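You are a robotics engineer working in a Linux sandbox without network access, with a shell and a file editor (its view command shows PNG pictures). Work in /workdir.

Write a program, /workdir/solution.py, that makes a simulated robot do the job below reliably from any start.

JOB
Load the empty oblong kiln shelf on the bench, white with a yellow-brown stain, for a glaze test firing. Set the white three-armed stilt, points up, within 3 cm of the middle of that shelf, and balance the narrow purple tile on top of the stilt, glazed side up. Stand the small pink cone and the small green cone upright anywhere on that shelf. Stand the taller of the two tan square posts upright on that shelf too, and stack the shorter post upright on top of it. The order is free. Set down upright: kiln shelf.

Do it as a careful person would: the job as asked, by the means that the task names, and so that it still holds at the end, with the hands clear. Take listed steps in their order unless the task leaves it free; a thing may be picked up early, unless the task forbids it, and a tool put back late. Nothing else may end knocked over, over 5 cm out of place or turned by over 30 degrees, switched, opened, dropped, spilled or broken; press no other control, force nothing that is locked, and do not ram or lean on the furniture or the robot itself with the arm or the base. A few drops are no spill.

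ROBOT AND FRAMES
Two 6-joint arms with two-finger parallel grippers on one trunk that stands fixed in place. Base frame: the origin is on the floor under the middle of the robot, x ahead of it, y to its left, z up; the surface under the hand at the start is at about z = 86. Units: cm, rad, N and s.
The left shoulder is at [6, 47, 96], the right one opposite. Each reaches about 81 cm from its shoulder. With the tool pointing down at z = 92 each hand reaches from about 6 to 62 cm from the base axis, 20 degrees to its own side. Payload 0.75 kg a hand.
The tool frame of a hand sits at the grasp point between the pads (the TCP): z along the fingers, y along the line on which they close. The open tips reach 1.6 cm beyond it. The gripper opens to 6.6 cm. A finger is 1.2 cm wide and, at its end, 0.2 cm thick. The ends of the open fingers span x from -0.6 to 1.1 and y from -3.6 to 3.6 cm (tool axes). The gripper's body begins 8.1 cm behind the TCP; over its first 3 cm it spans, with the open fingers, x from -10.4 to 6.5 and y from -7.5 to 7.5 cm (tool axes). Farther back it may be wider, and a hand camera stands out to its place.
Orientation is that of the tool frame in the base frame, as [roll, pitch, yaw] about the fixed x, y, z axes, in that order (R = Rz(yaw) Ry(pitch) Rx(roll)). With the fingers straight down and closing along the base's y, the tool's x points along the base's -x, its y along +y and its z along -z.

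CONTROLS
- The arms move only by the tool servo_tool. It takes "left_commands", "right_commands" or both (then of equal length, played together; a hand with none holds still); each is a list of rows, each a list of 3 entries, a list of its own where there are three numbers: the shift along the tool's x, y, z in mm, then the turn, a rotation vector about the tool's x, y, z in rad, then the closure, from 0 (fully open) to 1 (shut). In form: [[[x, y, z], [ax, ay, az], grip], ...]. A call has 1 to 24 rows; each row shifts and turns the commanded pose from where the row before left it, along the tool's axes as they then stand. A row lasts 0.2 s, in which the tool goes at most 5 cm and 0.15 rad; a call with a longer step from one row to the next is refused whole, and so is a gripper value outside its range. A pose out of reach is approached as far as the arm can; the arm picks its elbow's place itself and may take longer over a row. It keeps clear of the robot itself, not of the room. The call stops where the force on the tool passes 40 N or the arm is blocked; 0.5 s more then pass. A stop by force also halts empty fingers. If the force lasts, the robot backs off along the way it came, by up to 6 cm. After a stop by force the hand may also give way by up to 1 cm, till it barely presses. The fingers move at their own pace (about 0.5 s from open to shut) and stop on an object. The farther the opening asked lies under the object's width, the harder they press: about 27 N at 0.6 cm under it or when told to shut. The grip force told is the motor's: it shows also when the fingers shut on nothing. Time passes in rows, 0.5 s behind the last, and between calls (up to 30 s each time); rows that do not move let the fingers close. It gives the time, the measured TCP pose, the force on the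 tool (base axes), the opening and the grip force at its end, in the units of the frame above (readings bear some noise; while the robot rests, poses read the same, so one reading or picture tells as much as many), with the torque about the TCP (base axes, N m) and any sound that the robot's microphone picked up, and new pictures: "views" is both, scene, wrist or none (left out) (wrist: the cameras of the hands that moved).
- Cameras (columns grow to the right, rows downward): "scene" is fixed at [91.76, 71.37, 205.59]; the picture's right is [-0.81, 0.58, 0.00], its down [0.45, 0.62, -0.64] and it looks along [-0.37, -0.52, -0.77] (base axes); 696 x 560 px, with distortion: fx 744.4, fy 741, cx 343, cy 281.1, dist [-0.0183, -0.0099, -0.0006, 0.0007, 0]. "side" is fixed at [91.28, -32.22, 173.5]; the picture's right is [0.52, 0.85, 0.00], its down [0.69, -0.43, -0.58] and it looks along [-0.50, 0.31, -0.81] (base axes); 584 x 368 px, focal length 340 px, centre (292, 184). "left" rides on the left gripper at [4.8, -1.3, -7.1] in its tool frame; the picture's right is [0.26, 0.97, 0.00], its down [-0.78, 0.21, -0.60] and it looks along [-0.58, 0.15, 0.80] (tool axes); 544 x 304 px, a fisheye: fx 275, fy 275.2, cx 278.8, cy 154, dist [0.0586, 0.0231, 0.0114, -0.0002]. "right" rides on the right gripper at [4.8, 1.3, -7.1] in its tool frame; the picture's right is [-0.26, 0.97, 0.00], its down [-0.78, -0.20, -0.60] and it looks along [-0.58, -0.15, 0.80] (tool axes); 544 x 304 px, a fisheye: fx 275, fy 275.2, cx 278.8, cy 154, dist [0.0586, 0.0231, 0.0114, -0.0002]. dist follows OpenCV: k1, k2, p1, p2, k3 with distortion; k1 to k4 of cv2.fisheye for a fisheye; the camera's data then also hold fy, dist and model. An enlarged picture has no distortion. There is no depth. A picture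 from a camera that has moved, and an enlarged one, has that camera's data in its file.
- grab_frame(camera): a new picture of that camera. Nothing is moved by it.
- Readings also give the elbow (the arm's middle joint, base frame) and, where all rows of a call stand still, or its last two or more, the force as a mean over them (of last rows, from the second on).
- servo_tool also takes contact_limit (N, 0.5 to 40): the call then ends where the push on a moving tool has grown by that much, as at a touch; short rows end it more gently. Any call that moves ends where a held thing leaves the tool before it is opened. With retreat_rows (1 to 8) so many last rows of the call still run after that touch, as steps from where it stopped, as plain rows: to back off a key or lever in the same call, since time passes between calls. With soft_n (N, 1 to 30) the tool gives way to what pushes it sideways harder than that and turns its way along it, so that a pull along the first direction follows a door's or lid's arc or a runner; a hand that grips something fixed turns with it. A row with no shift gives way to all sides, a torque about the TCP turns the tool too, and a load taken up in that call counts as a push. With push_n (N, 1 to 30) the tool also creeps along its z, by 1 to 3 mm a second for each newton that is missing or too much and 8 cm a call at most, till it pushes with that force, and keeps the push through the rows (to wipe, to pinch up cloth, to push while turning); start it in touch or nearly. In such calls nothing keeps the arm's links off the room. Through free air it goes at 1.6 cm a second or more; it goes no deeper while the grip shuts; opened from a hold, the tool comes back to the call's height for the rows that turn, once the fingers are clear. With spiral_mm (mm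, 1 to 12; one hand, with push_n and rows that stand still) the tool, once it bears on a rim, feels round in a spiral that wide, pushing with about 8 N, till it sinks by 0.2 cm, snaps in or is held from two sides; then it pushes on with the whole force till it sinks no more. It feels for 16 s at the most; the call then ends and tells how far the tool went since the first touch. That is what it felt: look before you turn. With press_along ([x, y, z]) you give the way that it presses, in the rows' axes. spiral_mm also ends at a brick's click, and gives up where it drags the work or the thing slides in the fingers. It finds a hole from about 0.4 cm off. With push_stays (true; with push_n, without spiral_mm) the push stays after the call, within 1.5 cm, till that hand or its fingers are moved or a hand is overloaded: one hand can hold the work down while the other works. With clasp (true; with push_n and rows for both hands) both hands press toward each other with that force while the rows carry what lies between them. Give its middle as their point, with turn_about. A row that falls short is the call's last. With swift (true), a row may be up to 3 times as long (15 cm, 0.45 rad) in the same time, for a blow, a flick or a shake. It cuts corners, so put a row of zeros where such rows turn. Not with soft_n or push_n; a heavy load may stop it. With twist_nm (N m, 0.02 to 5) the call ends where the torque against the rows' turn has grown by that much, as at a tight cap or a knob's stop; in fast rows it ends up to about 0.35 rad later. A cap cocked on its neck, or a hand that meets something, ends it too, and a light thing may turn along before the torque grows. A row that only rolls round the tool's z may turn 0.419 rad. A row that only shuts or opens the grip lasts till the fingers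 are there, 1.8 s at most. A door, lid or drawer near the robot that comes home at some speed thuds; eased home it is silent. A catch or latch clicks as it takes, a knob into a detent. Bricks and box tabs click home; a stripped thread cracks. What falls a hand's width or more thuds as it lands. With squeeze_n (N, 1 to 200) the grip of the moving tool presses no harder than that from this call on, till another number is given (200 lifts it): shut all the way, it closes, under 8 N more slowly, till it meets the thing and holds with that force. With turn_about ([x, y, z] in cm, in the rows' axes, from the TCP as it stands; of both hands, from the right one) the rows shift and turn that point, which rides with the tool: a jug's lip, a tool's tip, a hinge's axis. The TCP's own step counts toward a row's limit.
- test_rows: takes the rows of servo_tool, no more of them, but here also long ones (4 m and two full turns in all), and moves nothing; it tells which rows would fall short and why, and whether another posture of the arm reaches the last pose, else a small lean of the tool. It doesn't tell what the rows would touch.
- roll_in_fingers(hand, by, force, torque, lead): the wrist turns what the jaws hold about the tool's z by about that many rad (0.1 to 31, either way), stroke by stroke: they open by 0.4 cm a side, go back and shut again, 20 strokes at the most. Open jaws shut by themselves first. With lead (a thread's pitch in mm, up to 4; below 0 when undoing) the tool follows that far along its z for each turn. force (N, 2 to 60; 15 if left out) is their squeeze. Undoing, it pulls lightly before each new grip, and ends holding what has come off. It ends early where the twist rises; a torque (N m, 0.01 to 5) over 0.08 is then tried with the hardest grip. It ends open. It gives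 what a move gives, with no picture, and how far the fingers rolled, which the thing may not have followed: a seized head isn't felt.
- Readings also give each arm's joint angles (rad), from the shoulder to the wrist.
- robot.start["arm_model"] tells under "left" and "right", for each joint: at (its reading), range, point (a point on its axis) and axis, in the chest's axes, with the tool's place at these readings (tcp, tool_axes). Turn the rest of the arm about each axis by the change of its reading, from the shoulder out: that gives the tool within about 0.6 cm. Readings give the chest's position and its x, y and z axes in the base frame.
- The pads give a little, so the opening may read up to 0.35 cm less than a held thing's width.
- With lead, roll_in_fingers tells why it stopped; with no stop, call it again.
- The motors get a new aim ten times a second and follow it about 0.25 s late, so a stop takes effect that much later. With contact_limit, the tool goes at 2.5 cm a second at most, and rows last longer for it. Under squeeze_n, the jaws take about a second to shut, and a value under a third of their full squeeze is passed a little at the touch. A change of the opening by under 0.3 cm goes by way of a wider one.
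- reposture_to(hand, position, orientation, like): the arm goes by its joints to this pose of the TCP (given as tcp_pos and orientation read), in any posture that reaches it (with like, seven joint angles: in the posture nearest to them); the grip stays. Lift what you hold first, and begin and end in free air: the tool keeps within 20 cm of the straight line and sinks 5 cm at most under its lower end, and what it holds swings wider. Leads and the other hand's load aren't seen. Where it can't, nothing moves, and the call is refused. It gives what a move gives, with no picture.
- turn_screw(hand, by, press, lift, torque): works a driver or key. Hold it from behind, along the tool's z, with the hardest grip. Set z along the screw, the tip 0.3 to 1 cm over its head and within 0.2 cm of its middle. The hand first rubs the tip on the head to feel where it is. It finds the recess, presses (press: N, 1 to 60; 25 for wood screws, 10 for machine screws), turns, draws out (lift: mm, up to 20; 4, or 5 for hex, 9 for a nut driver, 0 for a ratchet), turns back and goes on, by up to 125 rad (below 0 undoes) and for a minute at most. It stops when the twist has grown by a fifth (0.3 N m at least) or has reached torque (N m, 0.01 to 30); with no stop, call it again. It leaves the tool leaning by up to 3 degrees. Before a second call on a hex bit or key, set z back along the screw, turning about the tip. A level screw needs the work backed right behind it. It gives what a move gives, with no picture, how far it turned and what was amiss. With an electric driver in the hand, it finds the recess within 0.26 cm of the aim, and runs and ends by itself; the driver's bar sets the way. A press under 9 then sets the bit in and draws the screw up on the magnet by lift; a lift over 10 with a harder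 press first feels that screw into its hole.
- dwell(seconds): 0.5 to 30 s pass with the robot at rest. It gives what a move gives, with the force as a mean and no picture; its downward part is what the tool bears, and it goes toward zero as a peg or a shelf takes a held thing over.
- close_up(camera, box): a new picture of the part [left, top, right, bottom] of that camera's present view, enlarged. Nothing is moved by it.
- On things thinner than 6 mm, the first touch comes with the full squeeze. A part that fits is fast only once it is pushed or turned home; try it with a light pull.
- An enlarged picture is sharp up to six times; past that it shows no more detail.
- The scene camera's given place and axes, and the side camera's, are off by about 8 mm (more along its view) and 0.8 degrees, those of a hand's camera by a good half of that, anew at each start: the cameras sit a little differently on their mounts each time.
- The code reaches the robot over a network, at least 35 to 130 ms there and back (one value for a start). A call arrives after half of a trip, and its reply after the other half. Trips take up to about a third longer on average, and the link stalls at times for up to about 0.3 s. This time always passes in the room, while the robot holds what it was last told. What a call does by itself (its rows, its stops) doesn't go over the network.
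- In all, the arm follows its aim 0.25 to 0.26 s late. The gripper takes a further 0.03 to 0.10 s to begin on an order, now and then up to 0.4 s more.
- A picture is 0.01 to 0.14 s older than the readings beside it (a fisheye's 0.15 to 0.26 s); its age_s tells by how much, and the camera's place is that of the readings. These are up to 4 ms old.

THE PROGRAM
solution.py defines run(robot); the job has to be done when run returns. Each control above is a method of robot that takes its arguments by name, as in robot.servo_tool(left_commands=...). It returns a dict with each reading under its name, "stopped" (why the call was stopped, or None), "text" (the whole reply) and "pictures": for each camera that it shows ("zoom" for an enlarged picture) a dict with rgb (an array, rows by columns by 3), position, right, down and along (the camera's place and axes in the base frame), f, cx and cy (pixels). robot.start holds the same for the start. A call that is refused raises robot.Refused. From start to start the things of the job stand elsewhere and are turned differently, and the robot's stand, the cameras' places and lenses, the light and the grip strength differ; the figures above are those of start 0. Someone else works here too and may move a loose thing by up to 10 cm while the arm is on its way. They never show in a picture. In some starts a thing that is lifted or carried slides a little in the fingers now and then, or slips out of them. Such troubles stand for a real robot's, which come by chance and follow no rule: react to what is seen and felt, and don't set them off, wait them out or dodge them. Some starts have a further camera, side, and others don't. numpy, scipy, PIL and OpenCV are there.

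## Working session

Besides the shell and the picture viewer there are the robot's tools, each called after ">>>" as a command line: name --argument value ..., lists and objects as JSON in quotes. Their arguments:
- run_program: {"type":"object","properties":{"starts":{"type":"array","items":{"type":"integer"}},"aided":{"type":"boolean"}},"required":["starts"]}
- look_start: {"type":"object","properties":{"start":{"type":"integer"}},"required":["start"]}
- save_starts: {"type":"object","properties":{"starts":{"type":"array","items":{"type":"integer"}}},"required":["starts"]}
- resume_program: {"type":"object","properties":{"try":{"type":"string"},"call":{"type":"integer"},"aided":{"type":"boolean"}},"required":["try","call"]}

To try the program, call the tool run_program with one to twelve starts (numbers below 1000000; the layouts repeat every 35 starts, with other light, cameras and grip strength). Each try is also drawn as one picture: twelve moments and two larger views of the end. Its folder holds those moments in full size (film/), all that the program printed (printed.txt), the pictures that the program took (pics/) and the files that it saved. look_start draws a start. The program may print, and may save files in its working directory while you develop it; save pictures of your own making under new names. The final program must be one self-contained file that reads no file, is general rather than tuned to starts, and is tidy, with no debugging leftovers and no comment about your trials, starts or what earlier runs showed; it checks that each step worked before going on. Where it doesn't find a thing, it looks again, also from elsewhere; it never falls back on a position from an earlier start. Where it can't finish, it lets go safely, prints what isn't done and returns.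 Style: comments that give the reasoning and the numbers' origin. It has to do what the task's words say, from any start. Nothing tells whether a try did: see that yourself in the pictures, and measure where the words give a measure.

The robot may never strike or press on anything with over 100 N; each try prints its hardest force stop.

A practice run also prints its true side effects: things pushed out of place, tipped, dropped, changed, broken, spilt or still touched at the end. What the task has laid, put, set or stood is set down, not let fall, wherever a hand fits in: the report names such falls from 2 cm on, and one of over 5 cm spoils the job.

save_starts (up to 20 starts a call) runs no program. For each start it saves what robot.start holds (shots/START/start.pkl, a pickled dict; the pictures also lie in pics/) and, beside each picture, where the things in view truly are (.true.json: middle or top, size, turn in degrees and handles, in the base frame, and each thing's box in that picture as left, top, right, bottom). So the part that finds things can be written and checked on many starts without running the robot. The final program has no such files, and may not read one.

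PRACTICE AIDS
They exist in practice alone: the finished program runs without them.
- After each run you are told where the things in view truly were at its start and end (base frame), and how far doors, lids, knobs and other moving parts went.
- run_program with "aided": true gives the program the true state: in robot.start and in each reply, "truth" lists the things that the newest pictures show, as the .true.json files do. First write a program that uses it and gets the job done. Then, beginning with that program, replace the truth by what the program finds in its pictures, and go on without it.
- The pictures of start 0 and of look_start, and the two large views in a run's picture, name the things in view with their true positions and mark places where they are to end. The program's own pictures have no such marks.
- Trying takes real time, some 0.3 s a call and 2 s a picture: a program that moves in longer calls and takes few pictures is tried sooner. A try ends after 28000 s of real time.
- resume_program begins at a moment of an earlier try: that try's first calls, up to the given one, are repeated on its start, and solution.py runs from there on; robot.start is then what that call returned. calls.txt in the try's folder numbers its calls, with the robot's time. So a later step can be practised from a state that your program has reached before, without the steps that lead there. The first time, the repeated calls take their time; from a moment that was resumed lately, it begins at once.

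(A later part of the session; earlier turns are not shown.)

```bash
cd /workdir && for s in 105 401; do grep -E "search|map |PLAN|TROUBLE" runs/010_start$s/log.txt | cut -c1-130 | head -14; echo; done; grep -vE "gap|move" runs/010_start364/log.txt | sed -n 7,22p | cut -c1-170; echo;  grep -A22 -m1 "PLAN pink" runs/010_start216/log.txt | cut -c1-170
```

```text
  19.7    search stilt False 1.0s
  19.7    search tile (33.70 -1.32 86.00 y141) 0.5s
  19.7    search pink cone (24.31 -21.74 86.00 y-87) 1.5s
  19.7    search green cone (29.23 -22.39 86.00 y-24) 0.5s
  19.7    search tall post (34.57 14.41 86.00 y2) 0.4s
  19.7    search short post (38.77 38.95 86.00 y77) 0.3s
  19.7    search stilt False 2.4s
  19.7 map 13s shelf (61.55 10.70 86.00 y107) tile(33.70 -1.32 86.00 y141) pink cone(24.31 -21.74 86.00 y-87) green cone(29.23 -22
  88.9 PLAN pink cone 3.4 1s right (24.31 -21.74 86.00 y-87) -> (59.18 -11.93 88.20 y-60) lean 28 at [0.   0.   0.43] c43
 162.1 PLAN green cone 5.3 0s right (29.32 -22.39 86.00 y-24) -> (56.68 -3.54 88.20 y30) lean 35 at [0.   0.   0.48] c84
 229.3 PLAN tall post 0.7 2s left (34.57 14.41 86.00 y2) -> (49.83 25.46 88.20 y75) lean 0 at [0.   0.   6.29] c123
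 292.3 PLAN short post 1.7 2s left (38.77 38.95 86.00 y77) -> (49.70 25.40 98.35 y75) lean 10 at [0.   0.   3.12] c157

  18.9    search stilt False 1.1s
  18.9    search tile (34.46 -21.22 86.00 y166) 0.7s
  18.9    search pink cone (40.23 -29.66 86.00 y73) 1.6s
  18.9    search green cone (35.73 -42.74 86.00 y43) 0.5s
  18.9    search tall post (41.47 -0.67 86.00 y-4) 0.4s
  18.9    search short post (34.39 22.06 86.00 y66) 0.4s
  18.9    search stilt False 2.5s
  18.9 map 14s shelf (70.35 -17.76 86.00 y122) tile(34.46 -21.22 86.00 y166) pink cone(40.23 -29.66 86.00 y73) green cone(35.73 -4
  88.3 PLAN pink cone 2.4 1s right (40.23 -29.66 86.00 y73) -> (56.04 -8.16 88.20 y-135) lean 35 at [0.   0.   0.48] c43
 167.2 PLAN green cone 3.8 0s right (35.73 -42.74 86.00 y43) -> (71.34 -35.75 88.20 y15) lean 41 at [0.   0.   0.51] c84
 229.3 PLAN tall post 6.3 1s right (41.47 -0.67 86.00 y-4) -> (57.68 -0.92 88.20 y-45) lean 46 at [0.   0.   6.29] c119
 303.9 PLAN short post 7.7 1s left (34.39 22.06 86.00 y66) -> (57.70 -0.78 98.35 y-45) lean 50 at [0.   0.   3.12] c161

  19.1 map 12s shelf (55.58 1.81 86.00 y89) stilt(31.66 20.70 86.00 y36) tile(36.96 2.86 86.00 y98) pink cone(30.00 -7.04 86.00 y-84) green cone(34.72 -26.86 86.00 y-27) 
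  39.9   look left v001 c21 was off [ 0.43  0.12 -0.1 ] [ 0.87 -0.22 -0.15] deg sd 0.02 
  45.6   look left v002 c24 was off [ 0.03  0.06 -0.06] [0.29 0.14 0.15] deg sd 0.02 
  51.0   look left v003 c27 was off [ 0.15 -0.3   0.05] [-0.09  0.06 -0.07] deg sd 0.02 
  68.4   look right v004 c34 was off [0.44 0.43 0.11] [ 1.02 -1.81 -0.95] deg sd 0.02 
  73.5   look right v005 c37 was off [-0.3   0.06 -0.01] [ 0.38 -0.03  0.28] deg sd 0.02 
  78.7   look right v006 c40 was off [-0.04 -0.03  0.1 ] [ 0.1  -0.14  0.02] deg sd 0.02 
  88.0   scene v007 c43
  88.0    check tall post True q0.84 s1.00 [0. 0. 0.] 0.0
  88.0    check stilt True q0.89 s1.00 [0. 0. 0.] 0.0
  88.0    check pink cone True q0.82 s1.00 [0. 0. 0.] 0.0
  88.0    check green cone True q0.98 s1.00 [0. 0. 0.] 0.0
  88.0    check tile True q0.99 s1.00 [0. 0. 0.] 0.0
  88.0    check short post True q0.97 s1.00 [0. 0. 0.] 0.0
  88.0 PLAN stilt 2.9 1s left (31.66 20.70 86.00 y36) -> (55.02 2.38 88.20 y-120) lean 35 at [-1.05 -1.82  0.48] c43
  88.0 TROUBLE the left arm has no free way c43

 218.7 PLAN pink cone 2.7 1s right (24.27 -4.90 86.00 y172) -> (53.92 -4.71 88.20 y45) lean 35 at [0.   0.   0.48] c114
 232.8   look right v021 c119 was off [-0.06  0.16 -0.02] [ 0.19 -0.44  0.03] deg sd 0.05 
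 232.8    check pink cone True q0.97 s0.45 [ 0.07  0.06 -0.  ] 1.3
 235.2   gap 5.0 -> 5.0 c120
 236.8   move right [26.9  -5.15 94.65] first [ 0.04  0.01 -0.31] miss [ 0.04  0.01 -0.31] 0.4 deg calls 1 lead [ 0.  8. -4. -1.  2. -0.]
 239.8   move right [24.88 -4.9  88.19] first [-0.07  0.05 -0.04] miss [-0.07  0.05 -0.04] 0.2 deg calls 1 lead [ 1.  6. -0.  1. -2. -0.]
 240.6   look right v022 c124 was off [-0.02 -0.01  0.  ] [ 0.1  -0.12 -0.07] deg sd 0.03 
 240.6    check pink cone False q0.00 s0.62 [0. 0. 0.] 0.0
 248.3   move right [24.34 -4.84 86.48] first [ 0.05 -0.1  -0.15] miss [ 0.1  -0.04  0.13] 0.2 deg calls 5 lead [-4.  1. -4. -9.  4.  6.]
 250.0   gap 0 -> 0.0 c130
 250.0 TROUBLE the fingers did not close on the pink cone c130
 251.4   gap 1.6 -> 1.59 c131
 254.6   move right [26.13 -5.13 92.4 ] first [-0.31  0.22  0.3 ] miss [-0.31  0.22  0.3 ] 0.7 deg calls 1 lead [-0. -3. -3. -2.  4.  5.]
 267.9   scene v023 c137
 267.9    check tile True q1.00 s1.00 [0. 0. 0.] 0.0
 267.9    check pink cone False q0.00 s1.00 [0. 0. 0.] 0.0
 267.9    check green cone True q0.86 s1.00 [0. 0. 0.] 0.0
 267.9    check short post True q0.96 s1.00 [0. 0. 0.] 0.0
 267.9    check tall post True q0.97 s1.00 [0. 0. 0.] 0.0
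 267.9 PLAN pink cone 2.7 1s right (24.34 -4.84 86.00 y173) -> (53.92 -4.71 88.20 y45) lean 35 at [0.   0.   0.48] c137
 282.4   look right v024 c142 was off [-0.03  0.04 -0.01] [-0.05 -0.37 -0.08] deg sd 0.05 
 282.4    check pink cone False q0.00 s0.73 [0. 0. 0.] 0.0
 284.9   gap 5.0 -> 4.98 c143
```

```bash
cd /workdir && grep -A32 -m1 "PLAN pink" runs/010_start142/log.txt | cut -c1-220 | tail -18; echo; grep -A200 -m1 "PLAN tile" runs/010_start290/log.txt | grep -vE "  move|  look" | cut -c1-150
```

```text
 267.7    in hand q0.93 s0.45 u0.90 [ 0.04 -0.01 -0.06] [ 1.84 -1.35  1.48] gap 2.5 (59.68 -39.97 89.56 y-165 t2.6)
 274.6   move right [ 60.83 -40.35  89.42] first [ 0.15 -0.37  0.39] miss [2.24 0.33 0.81] 1.6 deg calls 4 lead [ -6.  81. -73. -12.  65.  16.]
 280.0   move right [ 60.83 -40.35  88.42] first [ 0.77  0.17 -0.46] miss [ 2.54  0.43 -0.09] 2.1 deg calls 4 lead [  -5.  145. -137.    6.  124.   23.]
 282.3   CALL 148 servo_tool "time_s: 282.3\nleft_tcp_pos: [20.24, 69.41, 116.16]\nleft_orientation: [-3.126, 0.004, -2.143]\nleft_force: [0.2, -0.3, 0.4]\nleft_moment: [-0.02, -0.03, -0.05]\nleft_finger_gap: 6.58\nleft_
 282.3 TROUBLE stopped in row 9 (right hand): the force on the tool passed its limit at 44 N (the readings are from after the stop); the commanded pose is now the measured one c148
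 283.1   look right v025 c150 was off [0.19 0.03 0.05] [-0.09  0.02  0.04] deg sd 0.01 
 283.1    in hand q0.98 s0.59 u0.62 [-0.1   0.05  0.25] [-3.96  0.24 -1.39] gap 2.51 (57.63 -40.78 88.67 y-166 t7.0)
 286.5   follow right 11.0 miss [1.63 0.39 0.83] q [ 0.12  1.1   0.33  0.07  2.05 -0.05]
 287.3   look right v026 c153 was off [-0.07  0.01  0.03] [ 0.02 -0.01 -0.02] deg sd 0.01 
 287.3    in hand q0.98 s0.58 u0.96 [ 0.01  0.04 -0.01] [ 0.13 -0.63 -1.38] gap 2.51 (57.75 -40.93 88.57 y-165 t4.6)
 294.6   move right [ 60.83 -40.45  89.67] first [1.53 0.34 0.75] miss [3.21 0.63 1.17] 4.9 deg calls 4 lead [   2.  225. -217.   19.  180.    3.]
 295.9   CALL 158 servo_tool "time_s: 295.9\nleft_tcp_pos: [20.24, 69.41, 116.16]\nleft_orientation: [-3.126, 0.004, -2.143]\nleft_force: [-0.3, 1.0, -0.1]\nleft_moment: [0.01, 0.0, -0.01]\nleft_finger_gap: 6.58\nleft_fi
 295.9 TROUBLE stopped in row 4 (right hand): the force on the tool passed its limit at 40 N (the readings are from after the stop); the commanded pose is now the measured one c158
 296.7   look right v027 c160 was off [-0.04 -0.01 -0.05] [ 0.05 -0.   -0.  ] deg sd 0.01 
 296.7    in hand q1.00 s0.56 u0.97 [-0.05 -0.04  0.05] [-0.25 -1.36  1.71] gap 2.51 (56.76 -41.04 88.55 y-166 t6.5)
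 296.7 TROUBLE there is no way for the pink cone c160
 299.2   look right v028 c162 was off [-0.   -0.   -0.01] [ 0. -0.  0.] deg sd 0.01 
 299.2    in hand q1.00 s0.56 u1.00 [-0.   -0.01  0.01] [-0.1 -0.   0.2] gap 2.51 (56.78 -41.06 88.54 y-166 t6.5)

 156.8 PLAN tile 4.6 0s left (34.16 0.21 86.00 y46) -> (62.89 14.06 89.37 y165) lean 28 at [4.8  0.   0.43] c80
 170.7    check tile True q1.00 s0.74 [ 0.02 -0.01 -0.  ] -0.0
 174.2   gap 4.3 -> 4.28 c87
 180.4    check tile False q0.00 s1.00 [0. 0. 0.] 0.0
 190.1   gap 0 -> 0.0 c98
 190.1 TROUBLE the fingers did not close on the tile c98
 191.5   gap 1.6 -> 1.6 c99
 209.2   scene v016 c107
 209.2    check stilt True q0.82 s1.00 [0. 0. 0.] 0.0
 209.2    check pink cone True q0.87 s1.00 [0. 0. 0.] 0.0
 209.2    check green cone True q0.91 s1.00 [0. 0. 0.] 0.0
 209.2    check short post True q0.94 s1.00 [0. 0. 0.] 0.0
 209.2    check tall post True q0.98 s1.00 [0. 0. 0.] 0.0
 209.2    check tile True q0.78 s1.00 [ 0.53 -0.48 -0.  ] 0.5
 209.2 PLAN tile 4.8 0s left (34.71 -0.29 86.00 y46) -> (62.89 14.06 89.37 y165) lean 28 at [4.8  0.   0.43] c107
 223.0    check tile True q0.88 s0.68 [ 0.3   0.25 -0.  ] 0.7
 226.4   gap 4.3 -> 4.32 c114
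 231.3    check tile True q0.72 s1.00 [ 0.26  0.29 -0.  ] 0.3
 236.1   gap 0 -> 1.81 c120
 240.4    in hand q0.74 s0.40 u0.74 [-0.1   0.01  0.08] [0.55 0.17 0.15] gap 1.81 (35.28 0.35 88.27 y47 t0.9)
 254.7   follow left 11.0 miss [ 0.14  0.02 -0.22] q [ 0.6   0.61  1.14 -0.22  0.93  0.41]
 255.6    check stilt None q0.00 s0.09 [0. 0. 0.] 0.0
 255.6    in hand q0.84 s0.40 u0.70 [-0.09  0.04  0.17] [ 0.83  2.02 -1.73] gap 1.81 (63.04 14.18 91.66 y166 t3.2)
 260.9    check stilt None q0.00 s0.09 [0. 0. 0.] 0.0
 260.9    in hand q0.84 s0.39 u0.84 [-0.02  0.01  0.02] [ 0.9  -0.06 -0.61] gap 1.81 (62.93 13.93 91.74 y165 t1.2)
 274.9   gap 4.3 -> 4.31 c141
 278.8    check tile True q0.79 s1.00 [-0.23 -0.21  0.  ] -1.4
 288.7   scene v023 c147
 288.7    check tile True q0.70 s1.00 [0. 0. 0.] 0.0
 288.7    check pink cone True q0.87 s1.00 [0. 0. 0.] 0.0
 288.7    check green cone True q0.92 s1.00 [0. 0. 0.] 0.0
 288.7    check short post True q0.94 s1.00 [0. 0. 0.] 0.0
 288.7    check tall post True q0.98 s1.00 [0. 0. 0.] 0.0
 288.7 PLAN pink cone 2.2 2s left (23.95 -6.61 86.00 y111) -> (57.79 32.58 88.20 y165) lean 10 at [0.   0.   0.28] c147
 300.9    check pink cone True q0.93 s1.00 [ 0.1  -0.01  0.  ] 0.8
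 304.7   gap 5.0 -> 5.02 c152
 313.9    check pink cone True q0.99 s1.00 [ 0.03 -0.01  0.  ] -0.4
 320.4   gap 0 -> 2.54 c162
 324.3    in hand q0.80 s0.82 u0.54 [-0.1  -0.05 -0.21] [-5.14 -8.16  3.21] gap 2.54 (24.16 -6.84 87.48 y109 t9.8)
 337.5   follow left 11.0 miss [0.4  0.19 0.69] q [ 0.23  0.68  1.07  0.09  1.37 -0.02]
 338.4    in hand q0.86 s0.83 u0.66 [-0.02  0.06 -0.07] [-0.65 -3.97  1.49] gap 2.53 (57.46 32.60 89.00 y164 t3.4)
 351.8   gap 3.5 -> 3.46 c179
 356.5    check pink cone True q0.94 s1.00 [ 0.2  -0.15  0.  ] 5.8
 365.6   scene v029 c185
 365.6    check tile True q0.69 s1.00 [0. 0. 0.] 0.0
 365.6    check pink cone True q0.97 s1.00 [0. 0. 0.] 0.0
 365.6    check green cone True q0.91 s1.00 [0. 0. 0.] 0.0
 365.6    check short post True q0.94 s1.00 [0. 0. 0.] 0.0
 365.6    check tall post True q0.97 s1.00 [0. 0. 0.] 0.0
 365.6 PLAN green cone 2.5 0s right (30.01 -25.22 86.00 y146) -> (52.52 -5.60 88.20 y-135) lean 28 at [0.   0.   0.43] c185
 374.4    check green cone True q0.98 s1.00 [ 0.07 -0.03  0.  ] -0.7
 377.3   gap 5.0 -> 5.0 c191
 382.6    check green cone True q1.00 s1.00 [ 0.04 -0.    0.  ] -0.2
 387.4   gap 0 -> 2.49 c197
 390.1    in hand q0.92 s0.74 u0.88 [ 0.11 -0.01 -0.14] [-0.79  4.97  0.11] gap 2.49 (29.96 -25.22 87.51 y146 t5.2)
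 400.6   follow right 11.0 miss [ 0.22 -0.02  0.07] q [ 0.73  0.64  1.21  0.01  0.73 -0.04]
 401.5    in hand q0.99 s0.72 u0.98 [ 0.1   0.02 -0.06] [-0.46  2.73 -0.2 ] gap 2.49 (52.37 -5.65 89.67 y-135 t2.9)
 419.0   gap 5.0 -> 4.98 c215
 425.0    check green cone True q0.79 s1.00 [-0.09 -0.04  0.  ] -1.5
 436.4   scene v035 c223
 436.4    check tile True q0.68 s1.00 [0. 0. 0.] 0.0
 436.4    check green cone True q0.92 s1.00 [0. 0. 0.] 0.0
 436.4    check pink cone True q0.97 s1.00 [0. 0. 0.] 0.0
 436.4    check short post True q0.94 s1.00 [0. 0. 0.] 0.0
 436.4    check tall post True q0.99 s1.00 [0. 0. 0.] 0.0
 436.4 PLAN tall post 3.8 1s left (41.69 23.46 86.00 y77) -> (66.66 33.52 88.20 y75) lean 28 at [0.   0.   6.29] c223
 445.2    check tall post True q0.98 s0.95 [ 0.03 -0.01  0.  ] -0.0
 449.5   gap 6.6 -> 6.59 c228
 455.7    check tall post True q0.99 s1.00 [-0.01 -0.01 -0.  ] 0.3
 463.7   gap 0 -> 4.16 c237
 467.6    in hand q0.95 s0.81 u0.77 [-0.06 -0.04 -0.12] [-0.26 -1.23 -0.38] gap 4.16 (41.87 23.24 87.58 y78 t1.4)
 477.4   follow left 11.0 miss [ 0.03 -0.05  0.98] q [ 0.21  0.65  0.98  0.    1.05 -0.06]
 478.3    check pink cone None q0.00 s0.00 [0. 0. 0.] 0.0
 478.3    in hand q0.97 s0.78 u0.96 [-0.02  0.01  0.01] [-0.15  0.26 -0.4 ] gap 4.16 (66.55 33.65 88.63 y76 t1.4)
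 496.8   gap 6.6 -> 6.57 c256
 500.9    check pink cone None q0.00 s0.00 [0. 0. 0.] 0.0
 500.9    check tall post True q0.93 s1.00 [ 0.04  0.06 -0.  ] -0.5
 510.3   scene v041 c262
 510.3    check tile True q0.69 s1.00 [0. 0. 0.] 0.0
 510.3    check green cone True q0.92 s1.00 [0. 0. 0.] 0.0
 510.3    check pink cone True q0.98 s1.00 [0. 0. 0.] 0.0
 510.3    check tall post True q0.99 s1.00 [0. 0. 0.] 0.0
 510.3    check short post True q0.94 s1.00 [0. 0. 0.] 0.0
 510.3 PLAN short post 4.1 9s left (31.60 40.89 86.00 y15) -> (66.71 33.58 98.35 y-15) lean 35 at [0.   0.   3.12] c262
 524.7    check short post True q0.97 s1.00 [ 0.11 -0.04  0.  ] 0.6
 528.2   gap 6.2 -> 6.17 c266
 534.3    check short post True q0.99 s1.00 [0.   0.02 0.  ] 1.5
 544.8   gap 0 -> 3.75 c277
 551.3    in hand q0.99 s0.70 u0.59 [-0.07  0.07 -0.08] [-0.31  0.66 -0.02] gap 3.75 (31.90 40.79 87.71 y17)
 563.2   follow left 11.0 miss [0.46 0.47 2.51] q [ 0.22  0.54  1.03  0.02  1.01 -0.08]
 564.1    check pink cone None q0.00 s0.00 [0. 0. 0.] 0.0
 564.1    check tall post False q0.16 s0.51 [0. 0. 0.] 0.0
 564.1    in hand q0.82 s0.71 u0.87 [-0.12  0.08  0.08] [-0.58  3.8  -0.1 ] gap 3.75 (66.13 33.25 97.20 y-15 t7.2)
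 573.5    check pink cone None q0.00 s0.00 [0. 0. 0.] 0.0
 573.5    check tall post False q0.38 s0.45 [0. 0. 0.] 0.0
 573.5    in hand q0.81 s0.67 u0.77 [ 0.04 -0.06 -0.08] [-0.56  0.34  1.69] gap 3.74 (66.60 33.78 99.73 y-16 t1.7)
 587.7   gap 6.2 -> 6.25 c301
 591.6    check pink cone None q0.00 s0.00 [0. 0. 0.] 0.0
 591.6    check short post False q0.37 s0.96 [0. 0. 0.] 0.0
 600.8   scene v048 c307
 600.8    check short post False q0.00 s0.83 [0. 0. 0.] 0.0
 600.8    check tile True q0.68 s1.00 [0. 0. 0.] 0.0
 600.8    check green cone True q0.91 s1.00 [0. 0. 0.] 0.0
 600.8    check pink cone True q0.98 s1.00 [0. 0. 0.] 0.0
 600.8 END shelf (63.16 14.51 86.00 y85) stilt(63.03 14.59 88.20 y15) tile(62.66 13.85 89.37 y163) pink cone(57.99 32.42 88.20 y171) green cone(52.43 
```

```bash
cd /workdir && wc -l dev/p*.py dev/dbg.py && cat dev/build.sh && cat dev/p0_base.py dev/p1_view.py
```

```text
   82 dev/p0_base.py
  110 dev/p1_view.py
  201 dev/p2_shapes.py
   75 dev/p3_shelf.py
  148 dev/p4_map.py
  127 dev/p5_find.py
   69 dev/p6_chain.py
  203 dev/p7_arm.py
  201 dev/p8_world.py
  364 dev/p9_plan.py
  212 dev/pA_job.py
  103 dev/dbg.py
 1895 total
#!/bin/sh
cd /workdir; cat $(LC_ALL=C ls dev/p[0-9A-Z]_*.py) > dev/lib.py; cat dev/lib.py "$@" > solution.py
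import copy
import functools
import itertools
from collections import namedtuple

import cv2
import numpy as np
from scipy.spatial import ConvexHull
from scipy.spatial.transform import Rotation

BENCH_Z = 86.0
UP = np.array([0.0, 0.0, 1.0])
DEG = np.pi / 180


# ---------------------------------------------------------------------------
# Poses are 4 x 4 matrices, lengths are in cm
# ---------------------------------------------------------------------------

def rot(vector):
    return cv2.Rodrigues(np.asarray(vector, float))[0]


def rotvec(matrix):
    return Rotation.from_matrix(matrix[:3, :3]).as_rotvec()


def pose(turn, place):
    result = np.eye(4)
    result[:3, :3], result[:3, 3] = turn, place
    return result


def flat_pose(x, y, z, yaw):
    return pose(rot([0, 0, yaw]), [x, y, z])


def inverse(frame):
    return pose(frame[:3, :3].T, -frame[:3, :3].T @ frame[:3, 3])


def apply(frame, points):
    return np.asarray(points, float) @ frame[:3, :3].T + frame[:3, 3]


def shifted(frame, shift):
    return pose(frame[:3, :3], frame[:3, 3] + shift)


def nudged(frame, step):
    """The frame shifted by step[:3] and turned about its own origin by step[3:], in base axes."""
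    return pose(rot(step[3:6]) @ frame[:3, :3], frame[:3, 3] + step[:3])


def difference(frame, origin):
    """The step for which nudged(origin, step) is the frame."""
    return np.r_[frame[:3, 3] - origin[:3, 3], rotvec(frame[:3, :3] @ origin[:3, :3].T)]


def yaw_of(frame):
    return np.arctan2(frame[1, 0], frame[0, 0])


def wrap(angle, period=2 * np.pi):
    return (angle + period / 2) % period - period / 2


def robust_fit(residuals, start, spread, scale, rounds=6):
    """Gauss-Newton with Cauchy weights and a prior of that spread round zero.

    Gives the parameters and their covariance; `scale` is the residuals' noise.
    """
    x, spread = np.array(start, float), np.asarray(spread, float)
    for _ in range(rounds):
        r = residuals(x)
        slopes = np.array([(residuals(x + 1e-4 * e) - r) / 1e-4 for e in np.eye(len(x))]).T
        weight = 1 / (1 + (r / (1.5 * scale)) ** 2) / scale ** 2
        normal = slopes.T @ (slopes * weight[:, None]) + np.diag(spread ** -2)
        x -= np.linalg.solve(normal, slopes.T @ (weight * r) + x / spread ** 2)
    return x, np.linalg.inv(normal)


# ---------------------------------------------------------------------------
# Pictures
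# ---------------------------------------------------------------------------

def sample(image, pixels):
    """Interpolated values at an (a, b, 2) array of pixels; zero outside the image."""
    pixels = np.clip(pixels, -10, 1e4).astype(np.float32)
    return cv2.remap(image, pixels[..., 0], pixels[..., 1], cv2.INTER_LINEAR)


def blur(image, sigma):
    return cv2.GaussianBlur(image, (0, 0), sigma)


def grow(mask, pixels):
    size = 2 * abs(int(pixels)) + 1
    work = cv2.dilate if pixels > 0 else cv2.erode
    return work(mask.astype(np.uint8), np.ones((size, size), np.uint8)) > 0


class View:
    """A picture with its lens and with the pose that we believe its camera had."""

    def __init__(self, picture):
        self.rgb = picture["rgb"].astype(np.float32)
        axes = np.array([picture["right"], picture["down"], picture["along"]], float).T
        self.frame = pose(Rotation.from_matrix(axes).as_matrix(), picture["position"])
        self.focal = np.array([picture["f"], picture.get("fy", picture["f"])], float)
        # The given centre counts from the first pixel's corner, arrays from its middle.
        self.centre = np.array([picture["cx"], picture["cy"]], float) - 0.5
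        self.lens, self.dist = picture.get("model"), picture.get("dist")
        self.size = np.array(self.rgb.shape[1::-1])
        self.smooth = blur(self.rgb, 0.8)
        self.usable = np.ones(self.rgb.shape[:2], bool)
        self.wood = None

    def project(self, points, frame=None):
        frame = self.frame if frame is None else frame
        local = (np.asarray(points, float) - frame[:3, 3]) @ frame[:3, :3]
        xy = local[..., :2] / np.maximum(local[..., 2:], 1e-2)
        if self.lens is not None:
            k = self.dist
            if self.lens == "fisheye":
                r = np.linalg.norm(xy, axis=-1, keepdims=True) + 1e-9
                t = np.arctan(r)
                xy = xy / r * t * (1 + k[0] * t ** 2 + k[1] * t ** 4 + k[2] * t ** 6 + k[3] * t ** 8)
            else:
                # Far outside the picture the polynomial would fold back into it.
                r2 = np.minimum((xy ** 2).sum(-1, keepdims=True), 1.5)
                x, y = xy[..., :1], xy[..., 1:]
                xy = xy * (1 + k[0] * r2 + k[1] * r2 ** 2 + k[4] * r2 ** 3) + np.concatenate(
                    [2 * k[2] * x * y + k[3] * (r2 + 2 * x * x),
                     k[2] * (r2 + 2 * y * y) + 2 * k[3] * x * y], -1)
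        return xy * self.focal + self.centre

    def rays(self, pixels):
        """Base-frame directions through pixels of a picture without distortion."""
        xy = (np.asarray(pixels, float) - self.centre) / self.focal
        return np.concatenate([xy, np.ones_like(xy[..., :1])], -1) @ self.frame[:3, :3].T

    def at_height(self, pixels, z):
        rays = self.rays(pixels)
        return self.frame[:3, 3] + rays * (z - self.frame[2, 3]) / np.minimum(rays[..., 2:], -1e-3)

    def shows(self, pixels, mask=None):
        """Which pixels lie in the picture and in the mask (by default, its usable part)."""
        x, y = pixels[..., 0] + 0.5, pixels[..., 1] + 0.5
        inside = (x >= 0) & (y >= 0) & (x < self.size[0]) & (y < self.size[1])
        mask = self.usable if mask is None else mask
        return inside & mask[(y * inside).astype(int), (x * inside).astype(int)]

    def pixels_per_cm(self, point):
        return self.focal[0] / max((point - self.frame[:3, 3]) @ self.frame[:3, 2], 1.0)


def stitch(whole, tiles):
    """One large picture from close-ups of a fixed camera.

    Each close-up has an exposure of its own, so its broad shading is taken from the whole picture.
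    """
    focal = np.mean([tile.focal[0] for tile in tiles])
    low = np.min([-tile.centre / tile.focal for tile in tiles], 0)
    high = np.max([(tile.size - 1 - tile.centre) / tile.focal for tile in tiles], 0)
    size = np.ceil((high - low) * focal).astype(int)
    total, weights = np.zeros((size[1], size[0], 3), np.float32), np.zeros(size[::-1], np.float32)
    for tile in tiles:
        grid = np.stack(np.meshgrid(np.arange(tile.size[0]), np.arange(tile.size[1])), -1)
        pixels = whole.project(whole.frame[:3, 3] + tile.rays(grid))
        coarse, seen = sample(whole.rgb, pixels), grow(whole.shows(pixels), -4)
        matched = np.empty_like(tile.rgb)
        levels = np.linspace(1, 99, 25)
        for c in range(3):
            have = np.r_[0, np.percentile(blur(tile.rgb[..., c], 1.5)[seen], levels), 256]
            want = np.r_[0, np.percentile(coarse[..., c][seen], levels), 256]
            curve = np.polyfit(have[:-1], want[:-1], 2)
            matched[..., c] = np.polyval(curve, np.minimum(tile.rgb[..., c], have[-2] + 30))
        zoom = focal / tile.focal
        warp = np.c_[np.diag(zoom), -low * focal - tile.centre * zoom]
        # Weights that fade toward a tile's border hide the seams.
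        weight = (np.minimum(grid, tile.size - 1 - grid).min(-1).clip(0, 20)).astype(np.float32)
        total += cv2.warpAffine(matched * weight[..., None], warp, tuple(size))
        weights += cv2.warpAffine(weight, warp, tuple(size))
    axes = whole.frame[:3, :3].T
    view = View(dict(rgb=(total / np.maximum(weights, 1e-3)[..., None]).clip(0, 255),
                     right=axes[0], down=axes[1], along=axes[2], position=whole.frame[:3, 3],
                     f=focal, cx=0.5 - low[0] * focal, cy=0.5 - low[1] * focal))
    view.usable = weights > 0.5
    return view
```

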